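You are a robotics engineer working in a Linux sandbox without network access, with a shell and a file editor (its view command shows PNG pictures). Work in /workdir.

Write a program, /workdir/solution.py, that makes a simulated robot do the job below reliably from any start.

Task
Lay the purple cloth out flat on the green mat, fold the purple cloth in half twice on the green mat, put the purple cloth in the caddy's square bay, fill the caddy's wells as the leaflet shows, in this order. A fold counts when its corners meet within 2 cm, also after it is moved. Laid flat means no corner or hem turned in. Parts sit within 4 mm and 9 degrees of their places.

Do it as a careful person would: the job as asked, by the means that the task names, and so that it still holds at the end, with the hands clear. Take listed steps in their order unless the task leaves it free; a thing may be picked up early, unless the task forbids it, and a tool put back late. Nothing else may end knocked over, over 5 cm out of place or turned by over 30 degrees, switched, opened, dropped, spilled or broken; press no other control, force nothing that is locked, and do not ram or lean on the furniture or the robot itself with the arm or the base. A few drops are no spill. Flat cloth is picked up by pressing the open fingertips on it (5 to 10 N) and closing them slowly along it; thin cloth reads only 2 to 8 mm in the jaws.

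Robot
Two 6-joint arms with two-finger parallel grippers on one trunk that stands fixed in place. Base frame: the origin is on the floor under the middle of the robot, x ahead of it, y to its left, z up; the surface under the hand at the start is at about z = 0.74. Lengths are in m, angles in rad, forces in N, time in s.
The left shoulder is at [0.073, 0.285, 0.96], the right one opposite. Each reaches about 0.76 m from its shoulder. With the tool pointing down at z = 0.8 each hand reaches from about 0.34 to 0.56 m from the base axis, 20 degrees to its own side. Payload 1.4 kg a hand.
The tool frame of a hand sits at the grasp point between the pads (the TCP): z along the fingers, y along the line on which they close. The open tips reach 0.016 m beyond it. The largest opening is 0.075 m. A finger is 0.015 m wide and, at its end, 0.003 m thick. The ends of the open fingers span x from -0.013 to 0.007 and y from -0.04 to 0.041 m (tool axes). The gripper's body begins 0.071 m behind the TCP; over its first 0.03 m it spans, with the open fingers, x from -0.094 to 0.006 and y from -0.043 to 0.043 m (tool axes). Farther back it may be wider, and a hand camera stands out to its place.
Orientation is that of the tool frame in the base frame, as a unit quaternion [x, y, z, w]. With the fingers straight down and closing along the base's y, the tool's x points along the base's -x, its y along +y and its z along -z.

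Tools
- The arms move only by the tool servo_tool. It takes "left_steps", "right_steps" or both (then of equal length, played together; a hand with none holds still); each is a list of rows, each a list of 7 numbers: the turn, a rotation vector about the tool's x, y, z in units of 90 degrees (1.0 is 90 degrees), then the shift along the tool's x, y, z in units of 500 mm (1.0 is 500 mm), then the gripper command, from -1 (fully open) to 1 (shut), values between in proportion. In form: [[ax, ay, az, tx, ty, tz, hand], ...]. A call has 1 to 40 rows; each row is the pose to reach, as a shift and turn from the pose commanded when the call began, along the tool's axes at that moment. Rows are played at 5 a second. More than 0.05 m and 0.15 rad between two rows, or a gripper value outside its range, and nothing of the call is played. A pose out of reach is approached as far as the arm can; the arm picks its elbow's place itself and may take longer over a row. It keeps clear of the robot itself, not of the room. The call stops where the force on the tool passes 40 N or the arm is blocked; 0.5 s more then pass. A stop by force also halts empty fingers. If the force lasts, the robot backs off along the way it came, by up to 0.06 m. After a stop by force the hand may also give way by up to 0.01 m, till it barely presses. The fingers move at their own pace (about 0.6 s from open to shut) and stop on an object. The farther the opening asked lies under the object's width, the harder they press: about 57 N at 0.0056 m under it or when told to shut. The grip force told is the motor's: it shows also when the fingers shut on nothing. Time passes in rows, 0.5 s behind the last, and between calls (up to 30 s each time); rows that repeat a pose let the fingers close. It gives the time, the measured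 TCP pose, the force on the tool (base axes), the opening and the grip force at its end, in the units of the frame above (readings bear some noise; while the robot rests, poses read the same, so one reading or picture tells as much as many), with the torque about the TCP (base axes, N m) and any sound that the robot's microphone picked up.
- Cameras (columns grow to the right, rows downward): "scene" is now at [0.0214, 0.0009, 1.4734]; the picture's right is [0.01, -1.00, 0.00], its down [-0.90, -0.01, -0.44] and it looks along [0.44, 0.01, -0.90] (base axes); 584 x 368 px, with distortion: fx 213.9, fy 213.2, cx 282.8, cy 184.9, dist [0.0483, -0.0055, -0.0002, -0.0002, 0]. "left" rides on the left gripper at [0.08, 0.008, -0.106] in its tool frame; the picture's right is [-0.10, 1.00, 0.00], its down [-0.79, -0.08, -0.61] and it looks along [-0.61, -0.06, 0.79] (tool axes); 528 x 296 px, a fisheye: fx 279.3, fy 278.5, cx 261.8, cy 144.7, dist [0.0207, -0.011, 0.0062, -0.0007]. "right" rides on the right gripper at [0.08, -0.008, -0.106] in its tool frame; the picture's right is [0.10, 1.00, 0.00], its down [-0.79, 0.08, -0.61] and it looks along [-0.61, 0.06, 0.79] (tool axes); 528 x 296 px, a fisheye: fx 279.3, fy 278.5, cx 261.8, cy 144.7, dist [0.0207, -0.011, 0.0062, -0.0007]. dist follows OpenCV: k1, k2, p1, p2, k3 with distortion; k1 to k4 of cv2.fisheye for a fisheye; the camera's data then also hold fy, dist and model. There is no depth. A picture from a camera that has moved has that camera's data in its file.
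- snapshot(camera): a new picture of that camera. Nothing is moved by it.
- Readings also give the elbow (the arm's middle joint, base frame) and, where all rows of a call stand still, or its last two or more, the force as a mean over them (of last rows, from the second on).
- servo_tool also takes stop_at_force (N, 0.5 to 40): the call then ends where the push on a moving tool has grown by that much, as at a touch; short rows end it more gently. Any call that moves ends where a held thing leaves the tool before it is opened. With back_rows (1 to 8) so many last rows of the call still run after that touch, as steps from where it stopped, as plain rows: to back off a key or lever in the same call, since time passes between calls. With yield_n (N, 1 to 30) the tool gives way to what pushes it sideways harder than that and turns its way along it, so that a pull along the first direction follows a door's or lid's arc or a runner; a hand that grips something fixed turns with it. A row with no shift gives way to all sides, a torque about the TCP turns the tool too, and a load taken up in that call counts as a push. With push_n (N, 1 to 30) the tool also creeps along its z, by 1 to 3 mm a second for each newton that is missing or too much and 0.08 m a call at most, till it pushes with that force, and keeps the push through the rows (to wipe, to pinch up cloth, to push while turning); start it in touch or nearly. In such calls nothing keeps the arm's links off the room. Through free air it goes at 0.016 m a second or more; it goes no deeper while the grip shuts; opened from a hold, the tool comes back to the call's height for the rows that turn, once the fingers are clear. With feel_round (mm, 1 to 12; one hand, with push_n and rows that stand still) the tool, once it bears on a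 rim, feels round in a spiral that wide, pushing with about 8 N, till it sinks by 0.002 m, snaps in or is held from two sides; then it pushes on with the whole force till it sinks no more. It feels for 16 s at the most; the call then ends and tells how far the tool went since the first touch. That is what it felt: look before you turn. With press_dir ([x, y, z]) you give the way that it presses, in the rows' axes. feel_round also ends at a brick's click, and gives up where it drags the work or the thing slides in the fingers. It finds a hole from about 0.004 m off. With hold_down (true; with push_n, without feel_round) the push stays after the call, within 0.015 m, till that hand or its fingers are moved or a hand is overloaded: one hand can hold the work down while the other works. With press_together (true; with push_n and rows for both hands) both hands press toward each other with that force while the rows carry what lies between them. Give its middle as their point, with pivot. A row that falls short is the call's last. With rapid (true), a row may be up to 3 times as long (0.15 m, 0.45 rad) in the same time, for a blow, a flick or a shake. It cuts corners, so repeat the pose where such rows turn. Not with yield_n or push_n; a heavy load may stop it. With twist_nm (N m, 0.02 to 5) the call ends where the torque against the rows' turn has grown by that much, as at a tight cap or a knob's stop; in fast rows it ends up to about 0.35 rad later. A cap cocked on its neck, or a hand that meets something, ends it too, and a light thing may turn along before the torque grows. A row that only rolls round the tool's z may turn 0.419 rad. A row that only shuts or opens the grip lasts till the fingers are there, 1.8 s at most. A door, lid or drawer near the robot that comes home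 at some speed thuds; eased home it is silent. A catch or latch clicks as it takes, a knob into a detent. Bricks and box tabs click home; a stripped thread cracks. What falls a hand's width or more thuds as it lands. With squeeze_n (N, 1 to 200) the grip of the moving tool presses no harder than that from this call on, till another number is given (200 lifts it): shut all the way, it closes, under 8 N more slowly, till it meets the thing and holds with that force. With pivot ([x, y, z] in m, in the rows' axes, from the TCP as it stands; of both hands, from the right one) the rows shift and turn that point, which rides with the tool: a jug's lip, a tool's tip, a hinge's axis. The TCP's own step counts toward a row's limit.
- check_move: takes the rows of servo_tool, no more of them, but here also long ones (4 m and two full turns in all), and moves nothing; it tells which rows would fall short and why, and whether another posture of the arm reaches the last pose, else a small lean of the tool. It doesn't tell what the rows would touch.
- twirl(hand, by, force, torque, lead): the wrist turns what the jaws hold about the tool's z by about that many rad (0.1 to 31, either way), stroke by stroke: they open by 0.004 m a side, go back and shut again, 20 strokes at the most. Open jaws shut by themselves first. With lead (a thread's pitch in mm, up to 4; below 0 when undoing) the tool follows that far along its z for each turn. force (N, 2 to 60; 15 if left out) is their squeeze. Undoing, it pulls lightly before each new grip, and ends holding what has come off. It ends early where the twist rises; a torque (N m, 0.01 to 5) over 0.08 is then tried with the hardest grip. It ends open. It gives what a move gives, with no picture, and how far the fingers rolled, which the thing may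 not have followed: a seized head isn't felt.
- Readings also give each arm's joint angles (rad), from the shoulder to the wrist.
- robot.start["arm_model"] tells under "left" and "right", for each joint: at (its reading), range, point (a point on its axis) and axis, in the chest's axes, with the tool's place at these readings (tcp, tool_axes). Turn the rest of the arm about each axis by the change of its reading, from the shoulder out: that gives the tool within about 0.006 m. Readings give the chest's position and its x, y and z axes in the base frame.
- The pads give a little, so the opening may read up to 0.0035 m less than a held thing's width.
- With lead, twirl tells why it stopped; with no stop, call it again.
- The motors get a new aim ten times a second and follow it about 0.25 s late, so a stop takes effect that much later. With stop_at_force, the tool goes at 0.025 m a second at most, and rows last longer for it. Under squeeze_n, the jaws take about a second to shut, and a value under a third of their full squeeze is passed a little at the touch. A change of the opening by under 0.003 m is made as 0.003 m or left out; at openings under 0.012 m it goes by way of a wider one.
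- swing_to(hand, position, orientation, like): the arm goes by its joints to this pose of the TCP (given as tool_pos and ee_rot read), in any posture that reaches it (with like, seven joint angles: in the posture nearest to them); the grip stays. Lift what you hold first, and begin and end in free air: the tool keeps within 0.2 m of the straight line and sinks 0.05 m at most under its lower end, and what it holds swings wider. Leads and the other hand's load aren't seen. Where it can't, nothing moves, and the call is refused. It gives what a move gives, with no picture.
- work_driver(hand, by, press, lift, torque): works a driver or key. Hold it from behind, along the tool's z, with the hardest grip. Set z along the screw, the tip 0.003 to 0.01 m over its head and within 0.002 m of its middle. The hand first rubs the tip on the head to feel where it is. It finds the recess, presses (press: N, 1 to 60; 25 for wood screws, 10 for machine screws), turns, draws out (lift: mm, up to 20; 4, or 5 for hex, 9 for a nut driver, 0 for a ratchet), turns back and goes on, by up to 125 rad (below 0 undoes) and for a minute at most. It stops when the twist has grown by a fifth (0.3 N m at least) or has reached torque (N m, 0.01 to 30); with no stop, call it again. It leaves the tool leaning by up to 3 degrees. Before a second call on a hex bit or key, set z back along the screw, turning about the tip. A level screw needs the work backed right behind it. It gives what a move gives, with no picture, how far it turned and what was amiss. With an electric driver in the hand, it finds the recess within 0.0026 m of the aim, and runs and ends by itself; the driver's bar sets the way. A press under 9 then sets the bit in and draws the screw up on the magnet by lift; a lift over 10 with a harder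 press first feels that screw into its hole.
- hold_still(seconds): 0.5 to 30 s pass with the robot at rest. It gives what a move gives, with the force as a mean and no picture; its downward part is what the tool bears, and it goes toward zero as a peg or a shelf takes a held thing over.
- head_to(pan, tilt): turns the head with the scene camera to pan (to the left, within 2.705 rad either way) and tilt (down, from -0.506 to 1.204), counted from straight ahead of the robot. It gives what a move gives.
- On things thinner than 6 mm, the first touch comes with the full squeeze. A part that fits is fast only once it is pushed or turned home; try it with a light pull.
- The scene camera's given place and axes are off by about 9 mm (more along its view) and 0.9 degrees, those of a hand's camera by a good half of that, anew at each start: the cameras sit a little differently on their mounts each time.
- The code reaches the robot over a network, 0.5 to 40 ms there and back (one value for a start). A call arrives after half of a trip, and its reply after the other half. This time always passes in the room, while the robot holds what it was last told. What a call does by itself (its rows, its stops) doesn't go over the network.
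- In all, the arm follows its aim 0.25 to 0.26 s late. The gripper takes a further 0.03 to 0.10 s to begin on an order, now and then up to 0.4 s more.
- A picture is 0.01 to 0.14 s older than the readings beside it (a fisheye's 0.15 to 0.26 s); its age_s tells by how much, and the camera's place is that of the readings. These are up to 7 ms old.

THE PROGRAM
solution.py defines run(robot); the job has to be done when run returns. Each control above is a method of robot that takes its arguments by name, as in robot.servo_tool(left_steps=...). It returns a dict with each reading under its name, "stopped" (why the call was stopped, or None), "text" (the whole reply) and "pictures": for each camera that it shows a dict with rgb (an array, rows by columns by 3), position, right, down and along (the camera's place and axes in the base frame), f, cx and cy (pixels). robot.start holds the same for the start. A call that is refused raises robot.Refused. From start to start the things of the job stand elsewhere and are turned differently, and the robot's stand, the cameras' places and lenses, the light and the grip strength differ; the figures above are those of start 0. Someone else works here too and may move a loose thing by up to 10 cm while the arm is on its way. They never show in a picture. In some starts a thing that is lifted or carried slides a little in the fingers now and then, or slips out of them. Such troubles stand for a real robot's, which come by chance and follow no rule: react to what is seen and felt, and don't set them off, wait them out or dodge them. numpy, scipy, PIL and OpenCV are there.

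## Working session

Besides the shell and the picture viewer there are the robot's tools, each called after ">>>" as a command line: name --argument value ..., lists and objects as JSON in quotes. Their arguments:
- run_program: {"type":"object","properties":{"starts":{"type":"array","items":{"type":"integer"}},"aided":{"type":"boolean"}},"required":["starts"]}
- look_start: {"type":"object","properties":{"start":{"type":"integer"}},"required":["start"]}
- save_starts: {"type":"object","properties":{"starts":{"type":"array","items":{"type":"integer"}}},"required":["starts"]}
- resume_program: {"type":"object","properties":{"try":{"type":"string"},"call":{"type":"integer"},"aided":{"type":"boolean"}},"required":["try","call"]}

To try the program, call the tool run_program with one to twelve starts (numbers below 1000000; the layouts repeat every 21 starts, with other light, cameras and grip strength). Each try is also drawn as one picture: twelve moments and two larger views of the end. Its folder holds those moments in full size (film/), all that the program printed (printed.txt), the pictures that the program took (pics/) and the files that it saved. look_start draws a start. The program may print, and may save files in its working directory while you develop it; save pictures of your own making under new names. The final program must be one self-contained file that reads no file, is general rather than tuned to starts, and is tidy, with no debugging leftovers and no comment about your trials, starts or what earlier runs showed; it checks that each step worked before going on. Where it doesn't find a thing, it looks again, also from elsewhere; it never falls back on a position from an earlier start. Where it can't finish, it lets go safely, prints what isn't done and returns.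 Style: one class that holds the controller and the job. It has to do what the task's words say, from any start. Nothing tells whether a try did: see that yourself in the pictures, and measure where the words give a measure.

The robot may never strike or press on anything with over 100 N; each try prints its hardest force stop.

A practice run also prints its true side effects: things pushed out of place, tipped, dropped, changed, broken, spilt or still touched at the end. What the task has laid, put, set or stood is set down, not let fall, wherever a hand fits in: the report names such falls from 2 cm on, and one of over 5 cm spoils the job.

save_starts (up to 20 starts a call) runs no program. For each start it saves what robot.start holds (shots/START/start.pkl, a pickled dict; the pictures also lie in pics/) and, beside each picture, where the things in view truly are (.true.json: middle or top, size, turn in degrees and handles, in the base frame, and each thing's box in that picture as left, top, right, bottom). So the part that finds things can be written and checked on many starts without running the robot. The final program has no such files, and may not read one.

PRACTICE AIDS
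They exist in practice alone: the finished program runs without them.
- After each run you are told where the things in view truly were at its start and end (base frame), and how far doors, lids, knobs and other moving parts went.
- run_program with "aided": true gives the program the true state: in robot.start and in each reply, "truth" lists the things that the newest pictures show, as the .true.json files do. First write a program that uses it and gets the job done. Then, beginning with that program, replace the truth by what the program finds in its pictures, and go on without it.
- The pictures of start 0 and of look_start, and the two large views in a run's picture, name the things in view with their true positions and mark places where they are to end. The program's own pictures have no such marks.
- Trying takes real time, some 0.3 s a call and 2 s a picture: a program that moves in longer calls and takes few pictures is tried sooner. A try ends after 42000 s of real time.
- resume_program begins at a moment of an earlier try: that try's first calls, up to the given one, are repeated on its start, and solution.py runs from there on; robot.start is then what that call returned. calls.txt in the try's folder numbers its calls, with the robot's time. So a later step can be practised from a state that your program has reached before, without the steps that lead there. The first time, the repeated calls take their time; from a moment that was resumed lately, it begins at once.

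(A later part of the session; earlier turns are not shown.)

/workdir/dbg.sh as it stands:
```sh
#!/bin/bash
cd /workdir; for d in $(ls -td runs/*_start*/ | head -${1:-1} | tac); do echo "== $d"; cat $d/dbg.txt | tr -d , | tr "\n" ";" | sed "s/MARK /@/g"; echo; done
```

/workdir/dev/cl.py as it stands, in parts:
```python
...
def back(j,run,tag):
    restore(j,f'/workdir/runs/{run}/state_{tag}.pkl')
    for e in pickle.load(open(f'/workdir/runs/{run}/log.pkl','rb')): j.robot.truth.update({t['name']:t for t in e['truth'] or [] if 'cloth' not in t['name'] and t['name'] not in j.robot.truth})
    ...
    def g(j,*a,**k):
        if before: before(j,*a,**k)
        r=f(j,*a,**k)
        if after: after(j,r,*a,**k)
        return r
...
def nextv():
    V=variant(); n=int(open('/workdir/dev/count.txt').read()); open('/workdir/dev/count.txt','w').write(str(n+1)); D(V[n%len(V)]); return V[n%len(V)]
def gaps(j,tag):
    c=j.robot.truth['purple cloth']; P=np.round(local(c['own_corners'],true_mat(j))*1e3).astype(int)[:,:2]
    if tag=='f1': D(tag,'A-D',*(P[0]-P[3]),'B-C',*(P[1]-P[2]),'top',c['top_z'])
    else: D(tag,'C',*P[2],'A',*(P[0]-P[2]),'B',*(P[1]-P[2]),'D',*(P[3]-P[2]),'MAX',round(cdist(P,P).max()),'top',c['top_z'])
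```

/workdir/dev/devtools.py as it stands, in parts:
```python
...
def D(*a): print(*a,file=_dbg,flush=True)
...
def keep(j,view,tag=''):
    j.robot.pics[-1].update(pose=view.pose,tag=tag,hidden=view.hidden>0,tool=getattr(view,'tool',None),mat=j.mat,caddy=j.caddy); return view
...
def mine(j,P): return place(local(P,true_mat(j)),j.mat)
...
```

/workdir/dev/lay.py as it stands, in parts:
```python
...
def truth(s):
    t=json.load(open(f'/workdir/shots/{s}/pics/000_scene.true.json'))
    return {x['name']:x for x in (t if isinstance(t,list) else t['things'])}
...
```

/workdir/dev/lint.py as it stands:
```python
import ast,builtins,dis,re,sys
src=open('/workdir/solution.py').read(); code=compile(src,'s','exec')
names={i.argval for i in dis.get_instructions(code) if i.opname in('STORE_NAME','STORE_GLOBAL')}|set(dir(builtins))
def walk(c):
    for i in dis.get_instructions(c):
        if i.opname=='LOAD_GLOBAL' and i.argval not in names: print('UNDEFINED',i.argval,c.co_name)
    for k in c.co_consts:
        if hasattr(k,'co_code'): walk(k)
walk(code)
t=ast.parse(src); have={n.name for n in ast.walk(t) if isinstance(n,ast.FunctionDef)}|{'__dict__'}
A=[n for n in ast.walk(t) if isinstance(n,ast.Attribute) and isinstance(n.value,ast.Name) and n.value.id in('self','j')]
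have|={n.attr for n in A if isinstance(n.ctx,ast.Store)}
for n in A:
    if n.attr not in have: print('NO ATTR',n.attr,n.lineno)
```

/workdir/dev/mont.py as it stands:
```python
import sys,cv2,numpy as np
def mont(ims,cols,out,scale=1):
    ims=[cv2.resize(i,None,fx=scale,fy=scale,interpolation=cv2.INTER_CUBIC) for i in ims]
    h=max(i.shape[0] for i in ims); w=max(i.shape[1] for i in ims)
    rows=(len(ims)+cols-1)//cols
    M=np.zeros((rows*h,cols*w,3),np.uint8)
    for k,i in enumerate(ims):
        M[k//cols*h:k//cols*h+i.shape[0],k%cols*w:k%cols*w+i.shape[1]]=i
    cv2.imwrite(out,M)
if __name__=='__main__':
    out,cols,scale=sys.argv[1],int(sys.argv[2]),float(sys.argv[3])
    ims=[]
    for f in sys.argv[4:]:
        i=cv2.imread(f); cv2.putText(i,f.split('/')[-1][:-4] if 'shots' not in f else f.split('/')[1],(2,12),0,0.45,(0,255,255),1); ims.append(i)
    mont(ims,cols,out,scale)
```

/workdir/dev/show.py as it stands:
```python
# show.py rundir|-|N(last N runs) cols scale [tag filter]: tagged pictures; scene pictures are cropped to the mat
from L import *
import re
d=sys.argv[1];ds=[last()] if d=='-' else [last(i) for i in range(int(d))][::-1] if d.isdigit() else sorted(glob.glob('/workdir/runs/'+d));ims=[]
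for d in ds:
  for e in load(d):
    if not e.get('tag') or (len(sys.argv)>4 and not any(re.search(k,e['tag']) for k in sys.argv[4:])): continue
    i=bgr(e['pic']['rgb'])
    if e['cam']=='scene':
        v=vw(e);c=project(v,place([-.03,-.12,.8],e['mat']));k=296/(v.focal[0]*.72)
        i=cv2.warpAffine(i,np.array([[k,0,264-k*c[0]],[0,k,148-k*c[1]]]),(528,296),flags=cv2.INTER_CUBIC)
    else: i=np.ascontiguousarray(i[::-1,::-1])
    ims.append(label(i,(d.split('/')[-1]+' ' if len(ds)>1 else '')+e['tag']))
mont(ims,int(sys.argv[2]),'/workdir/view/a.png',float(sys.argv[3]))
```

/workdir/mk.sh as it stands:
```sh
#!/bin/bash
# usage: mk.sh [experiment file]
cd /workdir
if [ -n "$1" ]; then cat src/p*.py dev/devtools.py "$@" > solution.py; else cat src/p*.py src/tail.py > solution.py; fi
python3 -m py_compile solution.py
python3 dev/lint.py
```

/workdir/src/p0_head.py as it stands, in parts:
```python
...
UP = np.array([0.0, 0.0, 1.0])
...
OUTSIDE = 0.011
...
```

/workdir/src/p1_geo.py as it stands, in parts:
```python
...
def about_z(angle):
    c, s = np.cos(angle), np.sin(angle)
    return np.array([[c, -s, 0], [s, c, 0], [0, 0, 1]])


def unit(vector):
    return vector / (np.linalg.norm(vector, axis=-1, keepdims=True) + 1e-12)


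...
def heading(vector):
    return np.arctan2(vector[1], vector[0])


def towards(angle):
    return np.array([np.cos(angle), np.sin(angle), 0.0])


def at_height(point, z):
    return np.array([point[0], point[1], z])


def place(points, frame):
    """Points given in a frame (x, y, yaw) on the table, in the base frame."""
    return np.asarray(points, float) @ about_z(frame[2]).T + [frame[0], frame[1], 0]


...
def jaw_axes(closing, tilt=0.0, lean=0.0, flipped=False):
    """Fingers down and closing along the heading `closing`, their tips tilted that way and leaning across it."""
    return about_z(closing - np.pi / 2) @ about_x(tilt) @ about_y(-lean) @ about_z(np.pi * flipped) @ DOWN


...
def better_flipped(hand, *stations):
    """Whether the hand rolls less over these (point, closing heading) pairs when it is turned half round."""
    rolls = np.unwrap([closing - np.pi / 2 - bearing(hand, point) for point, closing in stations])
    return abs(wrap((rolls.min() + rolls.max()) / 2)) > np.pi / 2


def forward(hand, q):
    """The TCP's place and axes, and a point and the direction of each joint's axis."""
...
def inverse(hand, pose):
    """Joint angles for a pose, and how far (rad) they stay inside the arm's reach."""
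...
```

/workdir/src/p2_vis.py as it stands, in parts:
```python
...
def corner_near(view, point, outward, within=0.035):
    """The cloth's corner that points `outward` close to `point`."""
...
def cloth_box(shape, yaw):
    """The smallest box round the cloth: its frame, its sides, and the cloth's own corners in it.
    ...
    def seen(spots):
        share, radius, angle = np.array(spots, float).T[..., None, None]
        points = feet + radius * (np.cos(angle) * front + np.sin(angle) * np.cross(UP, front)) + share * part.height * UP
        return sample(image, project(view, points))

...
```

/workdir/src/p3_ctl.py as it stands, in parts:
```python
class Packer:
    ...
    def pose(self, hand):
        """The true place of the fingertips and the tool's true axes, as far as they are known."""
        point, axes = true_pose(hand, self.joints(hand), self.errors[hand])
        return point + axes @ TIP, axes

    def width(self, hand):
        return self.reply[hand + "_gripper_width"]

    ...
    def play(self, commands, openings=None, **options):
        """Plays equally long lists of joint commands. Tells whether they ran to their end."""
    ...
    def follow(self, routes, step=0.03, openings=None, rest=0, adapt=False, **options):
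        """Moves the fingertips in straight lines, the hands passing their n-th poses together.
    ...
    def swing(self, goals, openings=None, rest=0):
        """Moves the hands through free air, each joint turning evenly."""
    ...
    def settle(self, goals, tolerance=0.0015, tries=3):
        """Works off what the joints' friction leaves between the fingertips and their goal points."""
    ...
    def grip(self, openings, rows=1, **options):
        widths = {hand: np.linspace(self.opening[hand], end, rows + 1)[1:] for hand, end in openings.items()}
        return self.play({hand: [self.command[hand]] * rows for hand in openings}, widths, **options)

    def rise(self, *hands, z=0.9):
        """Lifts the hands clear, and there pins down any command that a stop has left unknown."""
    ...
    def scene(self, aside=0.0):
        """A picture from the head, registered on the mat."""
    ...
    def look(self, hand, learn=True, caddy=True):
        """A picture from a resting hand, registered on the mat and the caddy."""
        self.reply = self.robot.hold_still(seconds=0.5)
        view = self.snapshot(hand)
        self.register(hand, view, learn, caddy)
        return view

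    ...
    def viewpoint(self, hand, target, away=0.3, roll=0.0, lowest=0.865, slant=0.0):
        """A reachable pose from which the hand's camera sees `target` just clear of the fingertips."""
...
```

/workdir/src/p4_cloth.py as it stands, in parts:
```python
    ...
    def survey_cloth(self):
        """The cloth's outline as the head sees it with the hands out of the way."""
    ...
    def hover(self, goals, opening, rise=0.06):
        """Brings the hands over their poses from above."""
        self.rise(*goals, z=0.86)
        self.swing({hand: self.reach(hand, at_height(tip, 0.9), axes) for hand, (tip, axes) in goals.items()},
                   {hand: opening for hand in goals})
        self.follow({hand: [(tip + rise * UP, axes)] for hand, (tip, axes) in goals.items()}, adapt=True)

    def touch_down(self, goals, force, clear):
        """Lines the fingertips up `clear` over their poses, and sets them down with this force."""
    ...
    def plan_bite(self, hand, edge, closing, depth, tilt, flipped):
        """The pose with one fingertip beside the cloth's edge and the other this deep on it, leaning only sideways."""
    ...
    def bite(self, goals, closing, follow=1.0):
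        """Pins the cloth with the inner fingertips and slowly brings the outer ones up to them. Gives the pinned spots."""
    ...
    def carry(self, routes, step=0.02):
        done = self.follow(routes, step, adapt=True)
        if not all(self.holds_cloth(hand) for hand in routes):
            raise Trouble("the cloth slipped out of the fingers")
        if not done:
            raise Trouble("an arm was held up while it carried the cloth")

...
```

View /workdir/view/a.png

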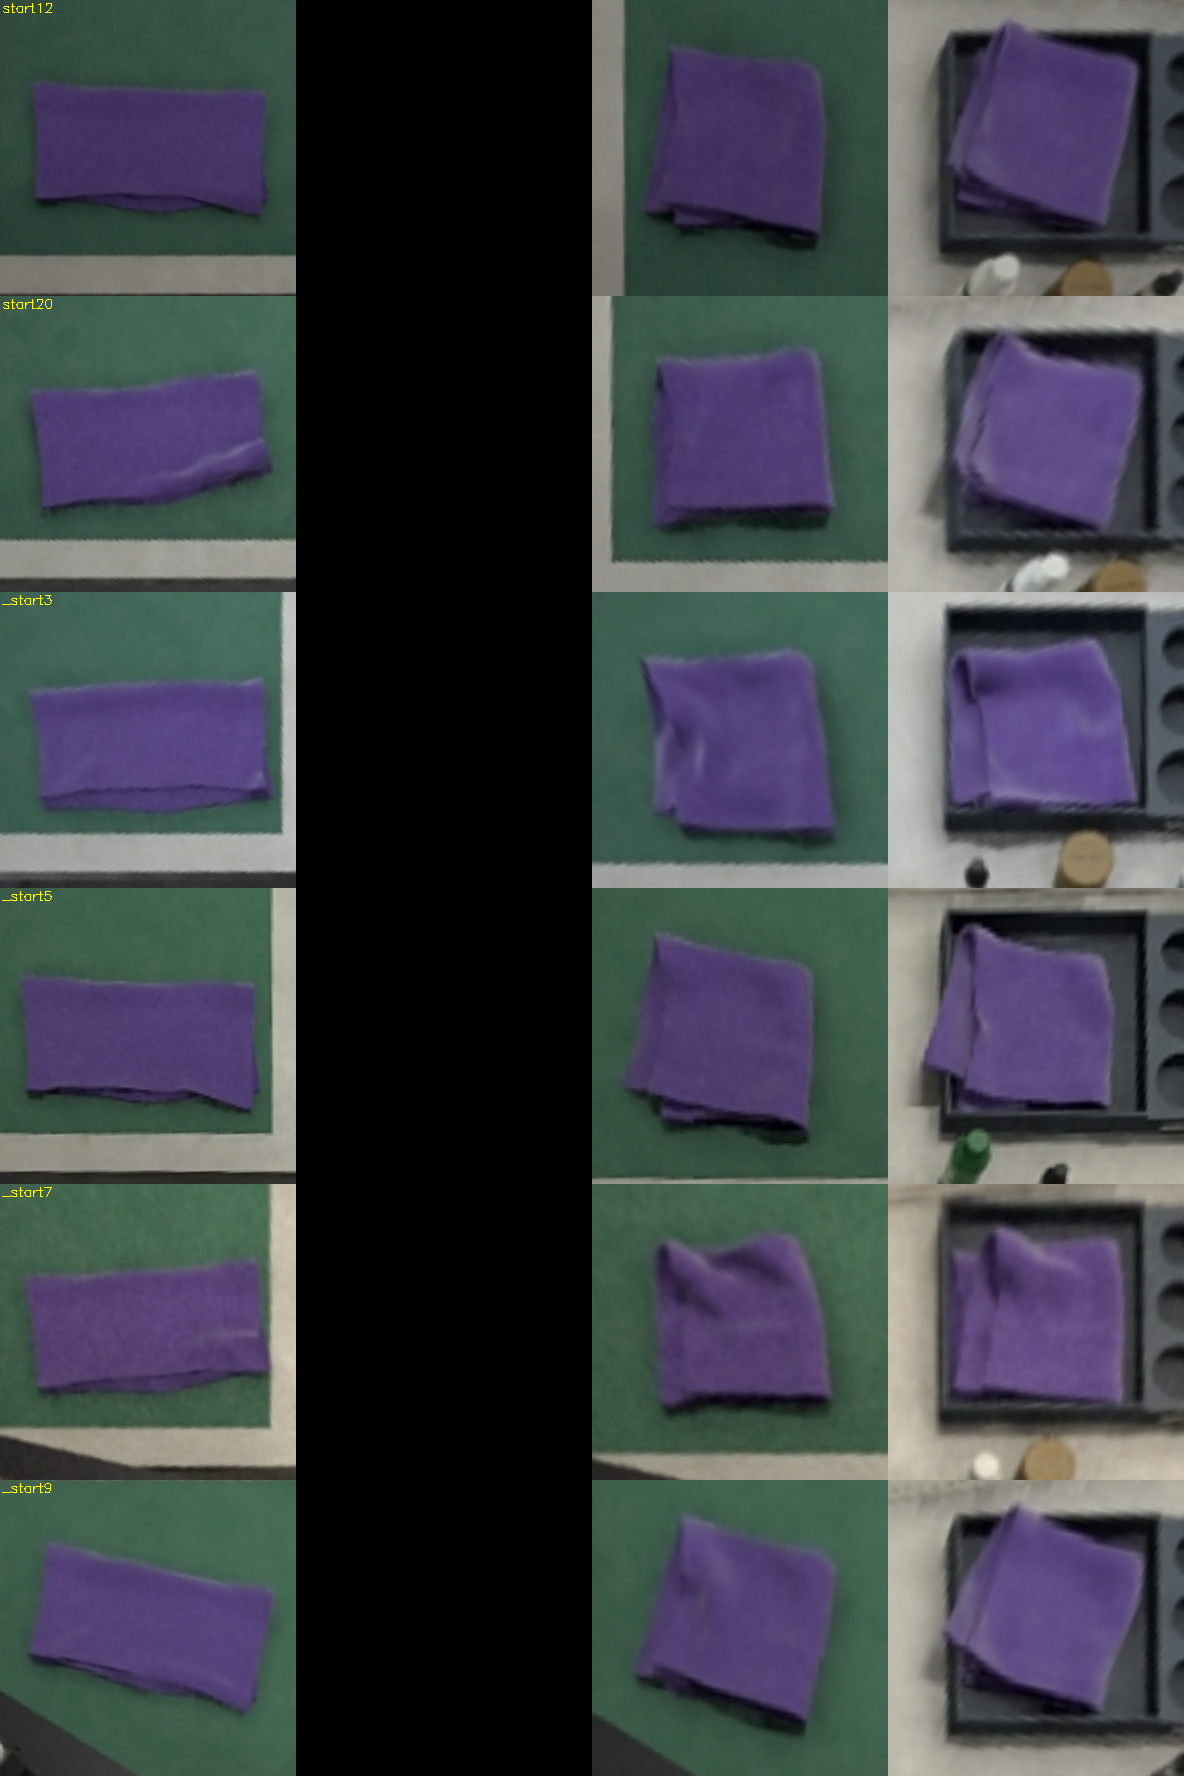

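```bash
cd /workdir/dev; python3 show.py '051_start[12][3]*' 3 1 Xheld stow fold_second; cp ../view/a.png ../view/b.png; python3 show.py '051_start2' 3 1 Xheld stow fold_second; for f in e26 e27 e28 e29 e30 e31 e32; do echo "#### $f"; cat $f.py | cut -c1-220; done; cat L.py
```

```text
#### e26
def row(j,h,q):
    p,A,_=forward(h,j.command[h]); P,B,_=forward(h,q)
    return np.r_[turn_of(A.T@B)/(np.pi/2),A.T@(P-p)/.5,1].tolist()
def experiment(j):
    j.park(); h='left'; rng=np.random.default_rng(1); out=[]
    j.swing({h:(np.array([.42,.3,.95]),tool_axes(0))},{h:0.0})
    while len(out)<700:
        tip=np.array([rng.uniform(.12,.33),rng.uniform(-.15,.5),rng.choice([.745,rng.uniform(.745,1.08)])])
        R=turn(np.r_[rng.normal(0,.35,2),0])@tool_axes(bearing(h,tip),0,rng.uniform(-1.9,1.9))
        q,m=inverse(h,(tip-R@TIP,R))
        if m<.06: continue
        r=j.robot.r.check_move(left_steps=[row(j,h,x) for x in np.linspace(j.command[h],q,6)[1:]])
        out.append((tip,R,q,r['text']))
    pickle.dump(out,open('body.pkl','wb'))
#### e27
def experiment(j):
    back(j,open('/workdir/dev/run.txt').read().strip(),'cal')
    for h in SIDE: keep(j,j.look(h,False),'X'+h); rep(j,h)
    keep(j,j.scene(),'Xs'); tc(j,'')
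#### e28
def experiment(j):
    j.park(); j.find_mat()
    for h in SIDE: j.calibrate(h); j.park(h)
    j.survey_table(); j.sheet=sheet=j.choose_sheet()
    s=j.survey_cloth(); hem=j.choose_hem(s)
    facing = heading(hem["left"].point - hem["right"].point) - np.pi / 2
    for hand, inward, closing in (("left", -1.2, 0.2), ("right", 0.7, 0.5)):
        for off in ([0] if hand=='left' else [0,-.003,.003,-.006,.006,.009]):
            corner = j.inspect_corner(hand, hem[hand]); T=j.robot.truth['purple cloth']['own_corners'][hand=='left']
            flipped = better_flipped(hand, (corner, facing + closing), (place([-0.13, 0.14 * SIDE[hand], 0], sheet), sheet[2]))
            with suppress(Trouble): j.take_corner(hand, corner+off*towards(facing+closing), facing + inward, facing + closing, flipped)
            keep(j,j.look(hand,False),'X%g %.1f'%(off*1e3,j.width(hand)*1e3)); T2=mine(j,j.robot.truth['purple cloth']['own_corners'][hand=='left'])
            D(off*1e3,'w %.1f'%(j.width(hand)*1e3),'err',((corner-mine(j,T))@about_z(j.mat[2])*1e3).round(),'in',((T2-j.pose(hand)[0])@j.pose(hand)[1]*1e3).round())
            if hand=='left': j.make_room(hem['right'].point)
            else:
                j.grip({hand:.03},2); p,R=j.pose(hand); p=p-.03*towards(facing+closing); j.follow({hand:[(p,R),(p+.04*UP,R)]},.015)
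#### e29
def experiment(j):
    back(j,nextv(),'laid')
    for tilt,depth,sl in [(0,.02,1),(.35,.02,1),(.35,.027,1),(.35,.02,0),(0,.02,0),(.6,.02,1),(0,.033,0),(0,.015,1)]*2:
        c=j.sheet[2]; X=towards(c); Y=towards(c+np.pi/2); j.scene(); T=mine(j,j.robot.truth['purple cloth']['own_corners']); C={'right':T[0],'left':T[1]}
        G={};S={};W={};F={}
        for h,s in SIDE.items():
            F[h]=better_flipped(h,(C[h],c)); e=at_height(C[h]-s*.013*Y,MAT_Z); R=j.steady_axes(h,e+.01*X,jaw_axes(c,tilt,0,F[h])); jaw=R[:,1]*(depth+.007)/(R[:,1]@X)
            G[h]=(e-.007*X+jaw/2*[1,1,np.sign(jaw[2])]-Y*(jaw@Y)/2,R); S[h]=jaw/2*[sl,sl,-np.sign(jaw[2])]; W[h]=np.linalg.norm(jaw)
        if j.pose('left')[0][2]>.9: j.hover(G,.03)
        j.follow({h:[(G[h][0]+.035*UP,G[h][1])] for h in SIDE},openings=W)
        Packer.pinch(j,G,slides=S); P={h:j.pose(h)[0] for h in SIDE}
        j.follow({h:[(at_height(P[h]+.02*X,.81),jaw_axes(c,.4,0,F[h]))] for h in SIDE},adapt=True)
        j.look('left',False); T=mine(j,j.robot.truth['purple cloth']['own_corners']); A={h:(round(1e3*j.width(h),1),round(1e3*(T[int(h=='left')]-j.pose(h)[0])@j.pose(h)[1][:,2])) for h in SIDE}
        E={h:at_height(C[h]-s*.013*Y+depth*X,.753) for h,s in SIDE.items()}
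        j.follow({h:[(E[h],jaw_axes(c,.4,0,F[h]))] for h in SIDE},adapt=True); j.settle(E,.003,2); P={h:j.pose(h)[0] for h in SIDE}
        j.grip({h:.025 for h in SIDE},2); j.rise('left','right',z=.8); j.look('left',False); T=mine(j,j.robot.truth['purple cloth']['own_corners'])
        D(tilt,depth,sl,[(A[h],round(1e3*(T[int(h=='left')]-P[h])@X)) for h in SIDE],'\n')
#### e30
def experiment(j):
    back(j,nextv(),'fold2'); h='right'
    for tilt,force,wend in [(.5,3,.026),(.65,3,.02),(.4,5,.03),(.5,3,.026),(.65,3,.02)]:
        c=j.sheet[2]+np.pi/4; X=towards(c); j.scene(); T=mine(j,j.robot.truth['purple cloth']['own_corners']); e=at_height(T.mean(0)+X*((T-T.mean(0))@X).min(),MAT_Z)
        D('depths',((T-e)@X*1e3).round())
        F=better_flipped(h,(e,c)); R=j.steady_axes(h,e+.05*X,jaw_axes(c,tilt,0,F)); y=R[:,1]*np.sign(R[:,1]@X); w=.075
        G=(e-.007*X+y*w/2,R)
        if j.pose(h)[0][2]>.9: j.hover({h:G},w)
        j.follow({h:[(G[0]+.05*UP,R)]},openings={h:w}); j.look(h)
        j.follow({h:[(G[0]+.012*UP,R)]},.012); j.settle({h:G[0]+.012*UP},.002); j.follow({h:[G]},.01); j.press([h],force); rep(j,h,'down')
        p,A,_=forward(h,j.command[h]); W=np.linspace(w,wend,11)[1:]; K=(w-W)/(w-wend); inner=.052+.007
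        j.play({h:[inverse(h,(p+k*(inner-wend*(y@X))*X-(w-x)/2*y,A))[0] for k,x in zip(K,W)]},{h:W},squeeze_n=200); rep(j,h,'mid')
        p,A,_=forward(h,j.command[h]); K=np.array([.25,.5,.75,1,1,1])
        j.play({h:[inverse(h,(p+k*wend/2*y*[1,1,.5],A))[0] for k in K]},{h:wend*(1-K)}); rep(j,h,'shut')
        P=j.pose(h)[0]; j.follow({h:[(P+.02*X+.08*UP,R)]},adapt=True); keep(j,j.look(h,False),'X'); T=mine(j,j.robot.truth['purple cloth']['own_corners'])
        D(tilt,'w %.1f'%(1e3*j.width(h)),((T-j.pose(h)[0])@j.pose(h)[1]*1e3).round().astype(int).tolist(),'\n')
        j.follow({h:[(at_height(P,.757),R)]},adapt=True); j.grip({h:.035},3); j.follow({h:[(at_height(P-.04*X,.79),R)]},adapt=True); keep(j,j.look(h,False),'X')
#### e31
import re
def experiment(j):
    j.park(); h='left'; out=[]; rng=np.random.default_rng(1)
    def chk(poses):
        p,R=forward(h,j.command[h])[:2]
        rows=[np.r_[turn_of(R.T@A)/(np.pi/2),R.T@(t-A@TIP-p)/.5,-0.2].tolist() for t,A in poses]
        return j.robot.check_move(left_steps=rows)
    for y in (-.1,0.05,.2,.35,.5):
        j.swing({h:(np.array([.36,y,.93]),tool_axes(bearing(h,[.36,y]),.2))},{h:.045}); n=0
        while n<45:
            yy=y+rng.uniform(-.08,.08); z=rng.uniform(.74,.8); xs=np.arange(.34,.105,-.006)
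            A=turn(rng.uniform(0,.9)*towards(rng.uniform(0,6.3)))@tool_axes(bearing(h,[.25,yy]),0,rng.uniform(-1.9,1.9))
            xs=[x for x in xs if inverse(h,(np.array([x,yy,z])-A@TIP,A))[1]>.05]
            if len(xs)<25: continue
            t=chk([(np.array([x,yy,z]),A) for x in xs])['text']; n+=1
            m=re.search(r'row (\d+): ([^;]*)',t); out.append((xs,yy,z,A,m and int(m.group(1)),m and m.group(2)))
    pickle.dump(out,open('body.pkl','wb'))
#### e32
def experiment(j):
    j.park(); j.find_mat()
    for h in SIDE: j.calibrate(h); j.park(h)
    j.survey_table(); j.sheet=j.choose_sheet()
    s=j.survey_cloth(); j.spread(s,j.choose_hem(s))
    s=j.survey_cloth(); keep(j,s.view,'Xlaid'); tc(j,'laid %d'%j.lies_flat(s)); mark(j,'laid')
    def T():
        P=mine(j,j.robot.truth['purple cloth']['own_corners']); return {'right':P[0],'left':P[1]}
    V=[(.016,1,0,7),(.02,0,0,7),(.016,0,0,7),(.02,1,.2,7),(.013,1,0,7),(.018,1,0,2.5),(.018,.5,0,11)]; out=[]
    for k in np.r_[np.random.default_rng().permutation(7),np.random.default_rng().permutation(7)]:
        depth,fo,tilt,force=V[k]; lat=.012
        c=T(); hem=hem_frame(c); y=hem[2]; fl={h:better_flipped(h,(c[h],y)) for h in SIDE}
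        if not out: home=hem
        B=lambda:{h:j.plan_bite(h,place([0,-lat*sd,0],(*c[h][:2],y)),y,depth,tilt,fl[h]) for h,sd in SIDE.items()}
        if not out: j.hover(B(),depth+OUTSIDE); [j.look(h) for h in SIDE]
        j.follow({h:[(p[0]+.04*UP,p[1])] for h,p in B().items()},openings={h:depth+OUTSIDE for h in SIDE})
        pin=j.bite(B(),y,fo,force); hold={h:(hem_spot(h,pin[h]-c[h],y),fl[h]) for h in SIDE}; lean={h:j.pose(h)[1][2,0] for h in SIDE}; w0={h:j.width(h) for h in SIDE}
        with suppress(Trouble): j.carry_hem(hold,home,[(0.01,.8,.3)])
        w1={h:j.width(h) for h in SIDE}
        with suppress(Trouble): j.carry_hem(hold,home,[(-.008,0.756,0.4)])
        tip={h:j.pose(h)[0] for h in SIDE}; w={h:j.width(h) for h in SIDE}
        j.grip({h:.025 for h in SIDE},2); j.rise(*SIDE,z=.81); keep(j,j.look('right'),'Xr'); e=T()
        out+=[(k,h,(pin[h]-c[h])@about_z(y),w0[h],w1[h],w[h],(tip[h]-e[h])@about_z(y),lean[h],e[h][2]) for h in SIDE]; pickle.dump(out,open('bites.pkl','wb'))
import glob,json,sys,os
OFFLINE=True
exec(compile(''.join(open(f).read() for f in sorted(glob.glob('/workdir/src/p*.py'))+['/workdir/dev/devtools.py']),'SRC','exec'))
sys.path.insert(0,'/workdir/dev')
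from mont import mont
def bgr(i): return np.ascontiguousarray(i[...,::-1])
def dots(img,uv,col=(0,255,255),r=1):
    for u in np.reshape(uv,(-1,2)):
        if np.abs(u).max()<4000: cv2.circle(img,(int(u[0]*16),int(u[1]*16)),int(r*10),col,-1,cv2.LINE_AA,4)
    return img
def last(n=0): return sorted(glob.glob('/workdir/runs/*_start*'),key=os.path.getmtime)[-1-n]
def load(d=None): return pickle.load(open((d or last())+'/log.pkl','rb'))
def vw(e):
    v=make_view(e['pic']); v.pose=e.get('pose',v.pose)
    if 'hidden' in e: v.hidden=e['hidden'].astype(np.float32)
    return v
def label(i,t): cv2.putText(i,str(t),(2,12),0,.45,(0,255,255),1); return i
```

View /workdir/view/a.png

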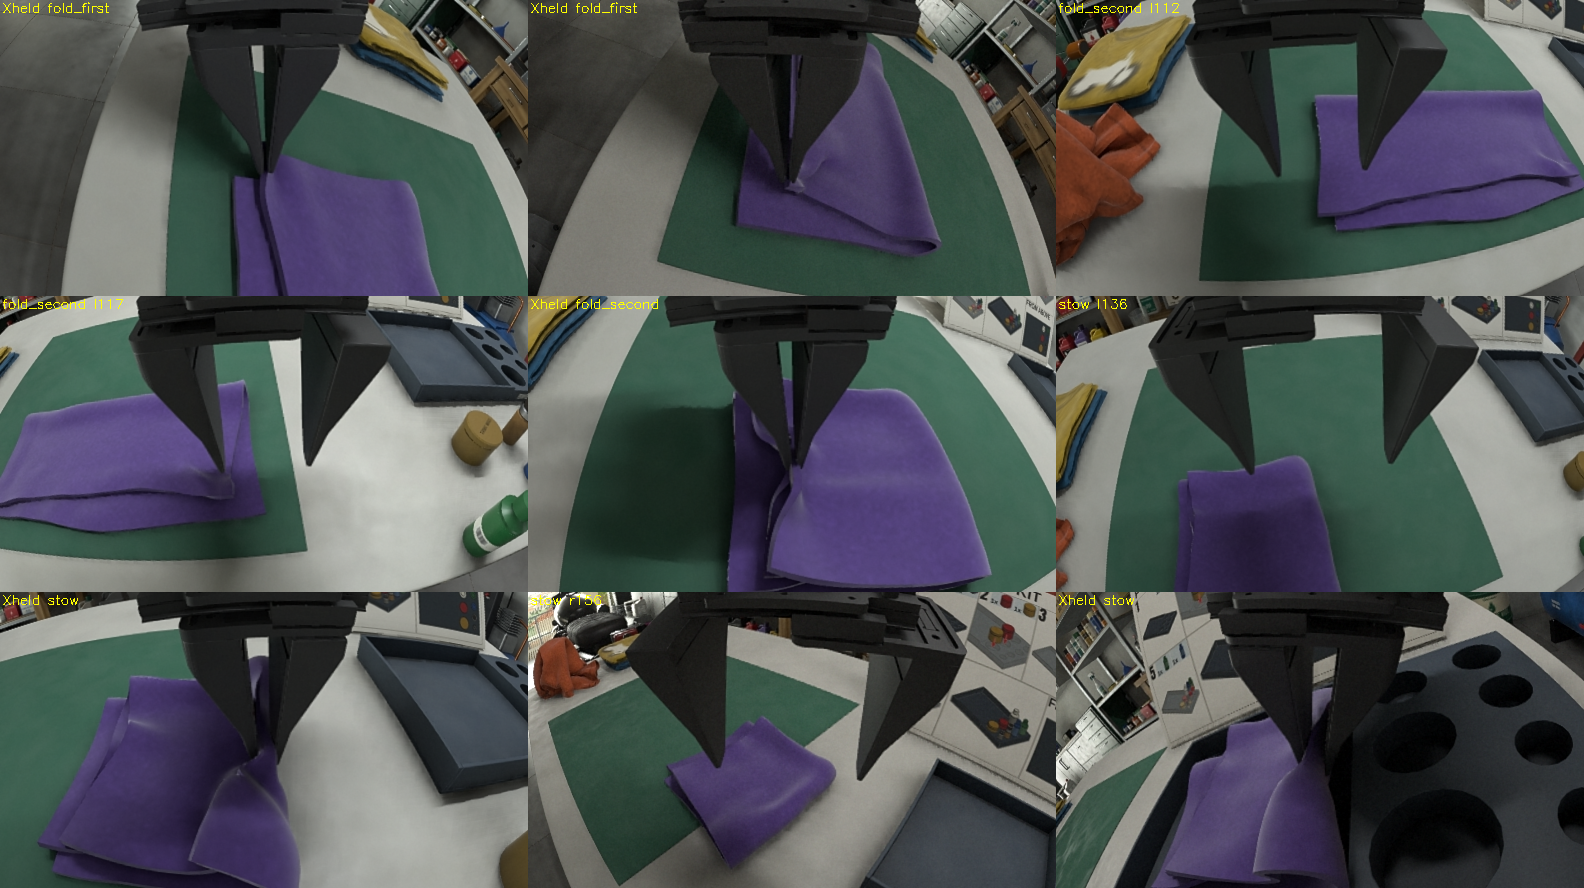

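```bash
cd /workdir; cat > dev/e34.py <<'E'
def experiment(j):
    V=nextv(); back(j,V['run'],'fold1'); g=V.get
    s=j.survey_cloth(); gaps(j,'f1')
    hand,(strip,_,seen)="left",cloth_box(s,j.mat[2])
    closing=strip[2]+np.pi/2
    flipped=better_flipped(hand,((seen[0]+seen[3])/2,closing),((seen[1]+seen[2])/2,closing))
    ends=[]; depth=g('d',.034)
    for corner,side in((seen[1],1),(seen[0],-1)):
        j.hover({hand:(corner-0.005*towards(strip[2]),jaw_axes(closing,0,0,flipped))},depth+OUTSIDE,0.08)
        ends.append(corner_near(j.look(hand),at_height(corner,0.747),towards(strip[2]+side*0.75*np.pi)).point)
    way=unit(ends[0]-ends[1]); X=np.cross(way,UP)
    closing,edge=heading(way),ends[1]+g('lat',.066)*X
    start=j.bite({hand:j.plan_bite(hand,edge,closing,depth,0.1,flipped)},closing)[hand]; D('w%.1f'%(1e3*j.width(hand)))
    span=(ends[0]-ends[1]-2*((start-edge)@way)*way)-g('short',.008)*way
    route=[(start+share*span+height*UP,jaw_axes(closing,tilt,0,flipped)) for share,height,tilt in g('path',((0.08,0.07,0),(0.31,0.125,0),(0.55,0.148,0),(0.81,0.115,-0.2),(0.96,0.06,-0.2),(1,0.022,-0.2)))]
    def see():
        if g('watch'): keep(j,j.look('right',False),'XW'); keep(j,j.look('left',False),'XW')
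    for i,p in enumerate(route):
        j.carry({hand:[p]})
        if i==1 and g('watch'): j.swing({'right':j.viewpoint('right',place([.05,.05,.8],strip),.3,0,.875,1.1)})
        if i: see()
    j.settle({hand:route[-1][0]},0.002,2); D('w%.1f'%(1e3*j.width(hand)))
    j.grip({hand:0.03},3); see(); j.rise(hand); see()
    s=j.survey_cloth(); keep(j,s.view,'Xf2'); gaps(j,'f2')
E
echo "[dict(run='050_start7',watch=1),dict(run='050_start7',watch=1,lat=.035)]" > dev/variant.txt; echo 0 > dev/count.txt; ./mk.sh dev/cl.py dev/e34.py
```

```text
(no output)
```

>>> resume_program --try "050_start7" --call 108 --aided true

```text
start 7: the program ran to its end; ended at 252 s after 62 calls; force stops 0; side effects: none; picture: runs/053_start7/film.png
truly, at the start (base frame, m): purple cloth middle [0.459, 0.081, 0.749], its own corners [[0.562, 0.047, 0.762], [0.276, 0.081, 0.766], [0.332, 0.086, 0.748], [0.614, 0.154, 0.743]], 43% lying open; green mat top [0.442, 0.375, 0.741], turned -77.0 degrees; caddy's square bay top [0.582, -0.084, 0.745], turned -77.0 degrees; wax tin middle [0.43, -0.119, 0.76], turned -78.0 degrees; chrome paste tin middle [0.496, -0.331, 0.76], turned -81.0 degrees; alloy polish bottle middle [0.392, -0.057, 0.782], turned 8.0 degrees; touch-up paint bottle middle [0.318, -0.111, 0.77], turned 51.0 degrees; visor spray bottle middle [0.422, -0.281, 0.785], turned -30.0 degrees; saddle soap bottle middle [0.37, -0.153, 0.78], turned 107.0 degrees; spoke brush middle [0.39, -0.361, 0.777], turned -106.0 degrees; caddy middle [0.596, -0.143, 0.755], turned -77.0 degrees
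truly, at the end (base frame, m): purple cloth middle [0.343, 0.358, 0.755], its own corners [[0.251, 0.411, 0.761], [0.256, 0.407, 0.753], [0.252, 0.408, 0.748], [0.263, 0.391, 0.764]], 28% lying open; green mat top [0.442, 0.375, 0.741], turned -77.0 degrees; chrome paste tin middle [0.496, -0.331, 0.76], turned -81.0 degrees; visor spray bottle middle [0.422, -0.281, 0.785], turned -30.0 degrees; spoke brush middle [0.39, -0.361, 0.777], turned -106.0 degrees; orange t-shirt middle [0.213, 0.72, 0.778], its own corners (two of the hem, then the upper outer ends) [[0.142, 0.703, 0.741], [0.208, 0.732, 0.741], [0.287, 0.64, 0.741], [0.145, 0.789, 0.741]], the middle of its top edge [0.292, 0.728, 0.747], 19% lying open
```

>>> resume_program --try "050_start7" --call 108 --aided true

```text
start 7: the program ran to its end; ended at 252 s after 63 calls; force stops 0; side effects: none; picture: runs/054_start7/film.png
truly, at the start (base frame, m): purple cloth middle [0.459, 0.081, 0.749], its own corners [[0.562, 0.047, 0.762], [0.276, 0.081, 0.766], [0.332, 0.086, 0.748], [0.614, 0.154, 0.743]], 43% lying open; green mat top [0.442, 0.375, 0.741], turned -77.0 degrees; caddy's square bay top [0.582, -0.084, 0.745], turned -77.0 degrees; wax tin middle [0.43, -0.119, 0.76], turned -78.0 degrees; chrome paste tin middle [0.496, -0.331, 0.76], turned -81.0 degrees; alloy polish bottle middle [0.392, -0.057, 0.782], turned 8.0 degrees; touch-up paint bottle middle [0.318, -0.111, 0.77], turned 51.0 degrees; visor spray bottle middle [0.422, -0.281, 0.785], turned -30.0 degrees; saddle soap bottle middle [0.37, -0.153, 0.78], turned 107.0 degrees; spoke brush middle [0.39, -0.361, 0.777], turned -106.0 degrees; caddy middle [0.596, -0.143, 0.755], turned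 -77.0 degrees
truly, at the end (base frame, m): purple cloth middle [0.335, 0.352, 0.756], its own corners [[0.242, 0.403, 0.76], [0.253, 0.408, 0.755], [0.252, 0.408, 0.749], [0.253, 0.39, 0.766]], 29% lying open; green mat top [0.442, 0.375, 0.741], turned -77.0 degrees; chrome paste tin middle [0.496, -0.331, 0.76], turned -81.0 degrees; visor spray bottle middle [0.422, -0.281, 0.785], turned -30.0 degrees; spoke brush middle [0.39, -0.361, 0.777], turned -106.0 degrees; orange t-shirt middle [0.213, 0.72, 0.778], its own corners (two of the hem, then the upper outer ends) [[0.142, 0.703, 0.741], [0.208, 0.732, 0.741], [0.287, 0.64, 0.741], [0.145, 0.789, 0.741]], the middle of its top edge [0.292, 0.728, 0.747], 19% lying open
```

```bash
cd /workdir; ./dbg.sh 2; cd dev; python3 show.py 2 6 0.55 XW Xf2
```

```text
== runs/053_start7/
{'run': '050_start7' 'watch': 1};f1 A-D -5 9 B-C 1 2 top 0.762;w7.5;w6.4;f2 C -177 76 A 0 3 B 3 -2 D 7 -19 MAX 23 top 0.792;@end 58 t 250;
== runs/054_start7/
{'run': '050_start7' 'watch': 1 'lat': 0.035};f1 A-D -5 9 B-C 1 2 top 0.762;w6.1;!20  r:meet the other arm; short by 0.036 m and 0;w5.5;f2 C -177 76 A -11 -2 B 1 0 D -3 -18 MAX 18 top 0.788;@end 59 t 249;
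```

View /workdir/view/a.png

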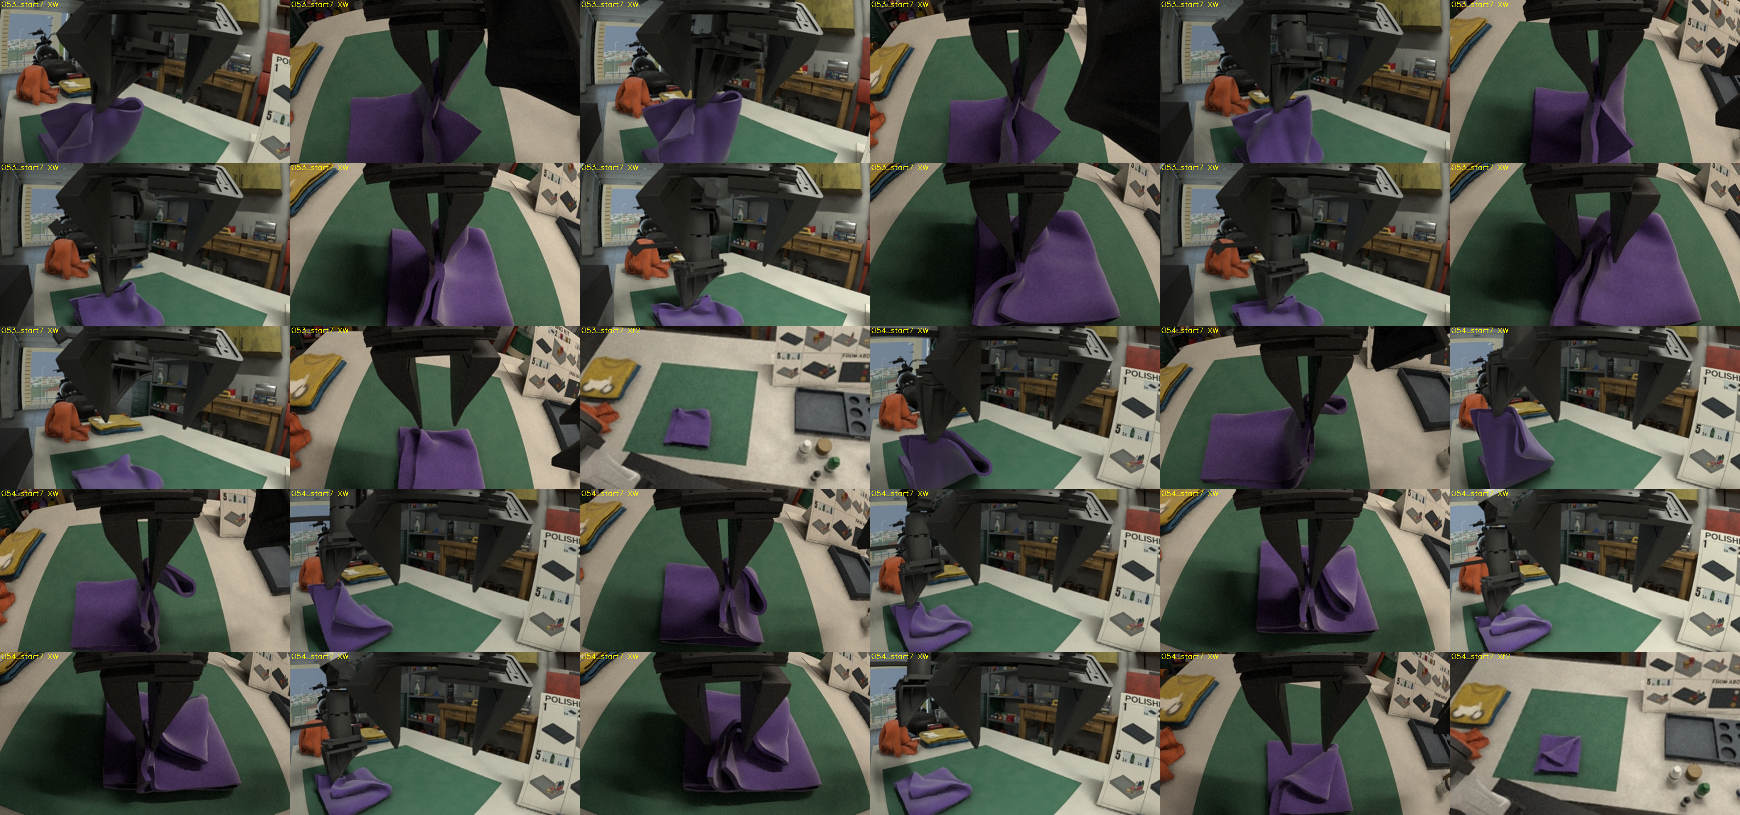

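```bash
cd /workdir; cat > dev/e35.py <<'E'
def experiment(j):
    V=nextv(); back(j,V['run'],'end'); h='left'; j.scene(); Y=towards(j.mat[2]+np.pi/2); X=towards(j.mat[2]); c=heading(Y); first=True
    for kind,dy in V['ops']:
        T=mine(j,j.robot.truth['purple cloth']['own_corners']); P=T[V.get('top',3)]; fl=better_flipped(h,(P,c)); R=jaw_axes(c,0,0,fl); z=V.get('z',.758)
        w={'drag':.012,'gather':.05,'pinch':.03}[kind]; mid={'drag':.025,'gather':.012,'pinch':.03}[kind]
        G=(at_height(P+.025*X-mid*Y,z),R)
        if first: j.hover({h:G},w); j.look(h); first=False
        j.follow({h:[(G[0]+.04*UP,R)]},openings={h:w})
        j.touch_down({h:G},V.get('F',5),.022); p=j.pose(h)[0]; D(kind,dy,'z',round(p[2],3),'F',j.reply[h+'_force'][2])
        q,A,_=forward(h,j.command[h]); K=np.linspace(0,1,7)[1:]
        if kind=='drag': j.play({h:[inverse(h,(q+k*dy*Y,A))[0] for k in K]})
        if kind=='gather': j.play({h:[inverse(h,(q+k*dy/2*Y,A))[0] for k in K]},{h:w-K*dy})
        if kind=='pinch':
            j.grip({h:0.0},6,squeeze_n=200); D('w%.1f'%(1e3*j.width(h)))
            j.follow({h:[(at_height(p,z+.02),R),(at_height(p+dy*Y,z+.02),R),(at_height(p+dy*Y,z+.008),R)]},.01); keep(j,j.look(h,False),'XW'); j.grip({h:.03},3)
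        D('moved',((j.pose(h)[0]-p)@about_z(j.mat[2])*1e3).round()); keep(j,j.look(h,False),'XW')
        j.follow({h:[(j.pose(h)[0]+.07*UP,R)]},.015); keep(j,j.look(h,False),'XW'); gaps(j,'')
    s=j.survey_cloth(); keep(j,s.view,'XW')
E
echo "[dict(run='053_start7',ops=[('drag',.02),('drag',-.02),('gather',.02)]),dict(run='053_start7',ops=[('pinch',.02),('pinch',-.02),('pinch',.03)])]" > dev/variant.txt; echo 0 > dev/count.txt; ./mk.sh dev/cl.py dev/e35.py
```

```text
(no output)
```

>>> resume_program --try "053_start7" --call 58 --aided true

```text
start 7: the program ran to its end; ended at 100 s after 6 calls; force stops 0; side effects: pk cloth is still touched; picture: runs/055_start7/film.png
truly, at the start (base frame, m): purple cloth middle [0.459, 0.081, 0.749], its own corners [[0.562, 0.047, 0.762], [0.276, 0.081, 0.766], [0.332, 0.086, 0.748], [0.614, 0.154, 0.743]], 43% lying open; green mat top [0.442, 0.375, 0.741], turned -77.0 degrees; caddy's square bay top [0.582, -0.084, 0.745], turned -77.0 degrees; wax tin middle [0.43, -0.119, 0.76], turned -78.0 degrees; chrome paste tin middle [0.496, -0.331, 0.76], turned -81.0 degrees; alloy polish bottle middle [0.392, -0.057, 0.782], turned 8.0 degrees; touch-up paint bottle middle [0.318, -0.111, 0.77], turned 51.0 degrees; visor spray bottle middle [0.422, -0.281, 0.785], turned -30.0 degrees; saddle soap bottle middle [0.37, -0.153, 0.78], turned 107.0 degrees; spoke brush middle [0.39, -0.361, 0.777], turned -106.0 degrees; caddy middle [0.596, -0.143, 0.755], turned -77.0 degrees
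truly, at the end (base frame, m): purple cloth middle [0.458, 0.084, 0.752], its own corners [[0.561, 0.047, 0.762], [0.282, 0.1, 0.807], [0.335, 0.091, 0.762], [0.615, 0.153, 0.744]], 42% lying open; green mat top [0.442, 0.375, 0.741], turned -77.0 degrees; caddy's square bay top [0.582, -0.084, 0.745], turned -77.0 degrees; wax tin middle [0.43, -0.119, 0.76], turned -78.0 degrees; chrome paste tin middle [0.496, -0.331, 0.76], turned -81.0 degrees; alloy polish bottle middle [0.392, -0.057, 0.782], turned 8.0 degrees; touch-up paint bottle middle [0.318, -0.111, 0.77], turned 51.0 degrees; visor spray bottle middle [0.422, -0.281, 0.785], turned -30.0 degrees; saddle soap bottle middle [0.37, -0.153, 0.78], turned 107.0 degrees; spoke brush middle [0.39, -0.361, 0.777], turned -106.0 degrees; caddy middle [0.596, -0.143, 0.755], turned -77.0 degrees; polishing kit leaflet middle [0.805, -0.04, 0.873], turned -71.0 degrees
```

```bash
cd /workdir; ./dbg.sh 1; head -3 runs/053_start7/calls.txt | cut -c1-150; tail -3 runs/053_start7/calls.txt | cut -c1-150
```

```text
== runs/055_start7/
{'run': '053_start7' 'ops': [('drag' 0.02) ('drag' -0.02) ('gather' 0.02)]};EXC Refused('row 2 steps farther than a row can; nothing moved') ['experiment:1485' 'hover:1084' 'rise:836' 'follow:789' 'drive:773' 'play:755' 'f:1421' 'call:68' '_answer:54'];@end 1 t 97;
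1 0.7 s swing_to
2 1.5 s swing_to
3 4.8 s servo_tool
168 252.3 s snapshot
169 252.3 s snapshot
170 252.3 s snapshot
```

```bash
cd /workdir; echo 0 > dev/count.txt
```

```text
(no output)
```

>>> resume_program --try "053_start7" --call 166 --aided true

```text
start 7: the program ran to its end; ended at 298 s after 54 calls; force stops 0; side effects: none; picture: runs/056_start7/film.png
truly, at the start (base frame, m): purple cloth middle [0.459, 0.081, 0.749], its own corners [[0.562, 0.047, 0.762], [0.276, 0.081, 0.766], [0.332, 0.086, 0.748], [0.614, 0.154, 0.743]], 43% lying open; green mat top [0.442, 0.375, 0.741], turned -77.0 degrees; caddy's square bay top [0.582, -0.084, 0.745], turned -77.0 degrees; wax tin middle [0.43, -0.119, 0.76], turned -78.0 degrees; chrome paste tin middle [0.496, -0.331, 0.76], turned -81.0 degrees; alloy polish bottle middle [0.392, -0.057, 0.782], turned 8.0 degrees; touch-up paint bottle middle [0.318, -0.111, 0.77], turned 51.0 degrees; visor spray bottle middle [0.422, -0.281, 0.785], turned -30.0 degrees; saddle soap bottle middle [0.37, -0.153, 0.78], turned 107.0 degrees; spoke brush middle [0.39, -0.361, 0.777], turned -106.0 degrees; caddy middle [0.596, -0.143, 0.755], turned -77.0 degrees
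truly, at the end (base frame, m): purple cloth middle [0.343, 0.359, 0.755], its own corners [[0.251, 0.413, 0.761], [0.256, 0.408, 0.753], [0.252, 0.409, 0.748], [0.259, 0.394, 0.767]], 28% lying open; green mat top [0.442, 0.375, 0.741], turned -77.0 degrees; chrome paste tin middle [0.496, -0.331, 0.76], turned -81.0 degrees; visor spray bottle middle [0.422, -0.281, 0.785], turned -30.0 degrees; spoke brush middle [0.39, -0.361, 0.777], turned -106.0 degrees; orange t-shirt middle [0.213, 0.72, 0.778], its own corners (two of the hem, then the upper outer ends) [[0.142, 0.703, 0.741], [0.208, 0.732, 0.741], [0.287, 0.64, 0.741], [0.145, 0.789, 0.741]], the middle of its top edge [0.292, 0.728, 0.747], 19% lying open
```

>>> resume_program --try "053_start7" --call 166 --aided true

```text
start 7: the program ran to its end; ended at 335 s after 65 calls; force stops 0; side effects: none; picture: runs/057_start7/film.png
truly, at the start (base frame, m): purple cloth middle [0.459, 0.081, 0.749], its own corners [[0.562, 0.047, 0.762], [0.276, 0.081, 0.766], [0.332, 0.086, 0.748], [0.614, 0.154, 0.743]], 43% lying open; green mat top [0.442, 0.375, 0.741], turned -77.0 degrees; caddy's square bay top [0.582, -0.084, 0.745], turned -77.0 degrees; wax tin middle [0.43, -0.119, 0.76], turned -78.0 degrees; chrome paste tin middle [0.496, -0.331, 0.76], turned -81.0 degrees; alloy polish bottle middle [0.392, -0.057, 0.782], turned 8.0 degrees; touch-up paint bottle middle [0.318, -0.111, 0.77], turned 51.0 degrees; visor spray bottle middle [0.422, -0.281, 0.785], turned -30.0 degrees; saddle soap bottle middle [0.37, -0.153, 0.78], turned 107.0 degrees; spoke brush middle [0.39, -0.361, 0.777], turned -106.0 degrees; caddy middle [0.596, -0.143, 0.755], turned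 -77.0 degrees
truly, at the end (base frame, m): purple cloth middle [0.34, 0.362, 0.755], its own corners [[0.247, 0.412, 0.76], [0.256, 0.408, 0.753], [0.252, 0.408, 0.748], [0.257, 0.376, 0.757]], 28% lying open; green mat top [0.442, 0.375, 0.741], turned -77.0 degrees; chrome paste tin middle [0.496, -0.331, 0.76], turned -81.0 degrees; visor spray bottle middle [0.422, -0.281, 0.785], turned -30.0 degrees; spoke brush middle [0.39, -0.361, 0.777], turned -106.0 degrees; orange t-shirt middle [0.213, 0.72, 0.778], its own corners (two of the hem, then the upper outer ends) [[0.142, 0.703, 0.741], [0.208, 0.732, 0.741], [0.287, 0.64, 0.741], [0.145, 0.789, 0.741]], the middle of its top edge [0.292, 0.728, 0.747], 19% lying open
```

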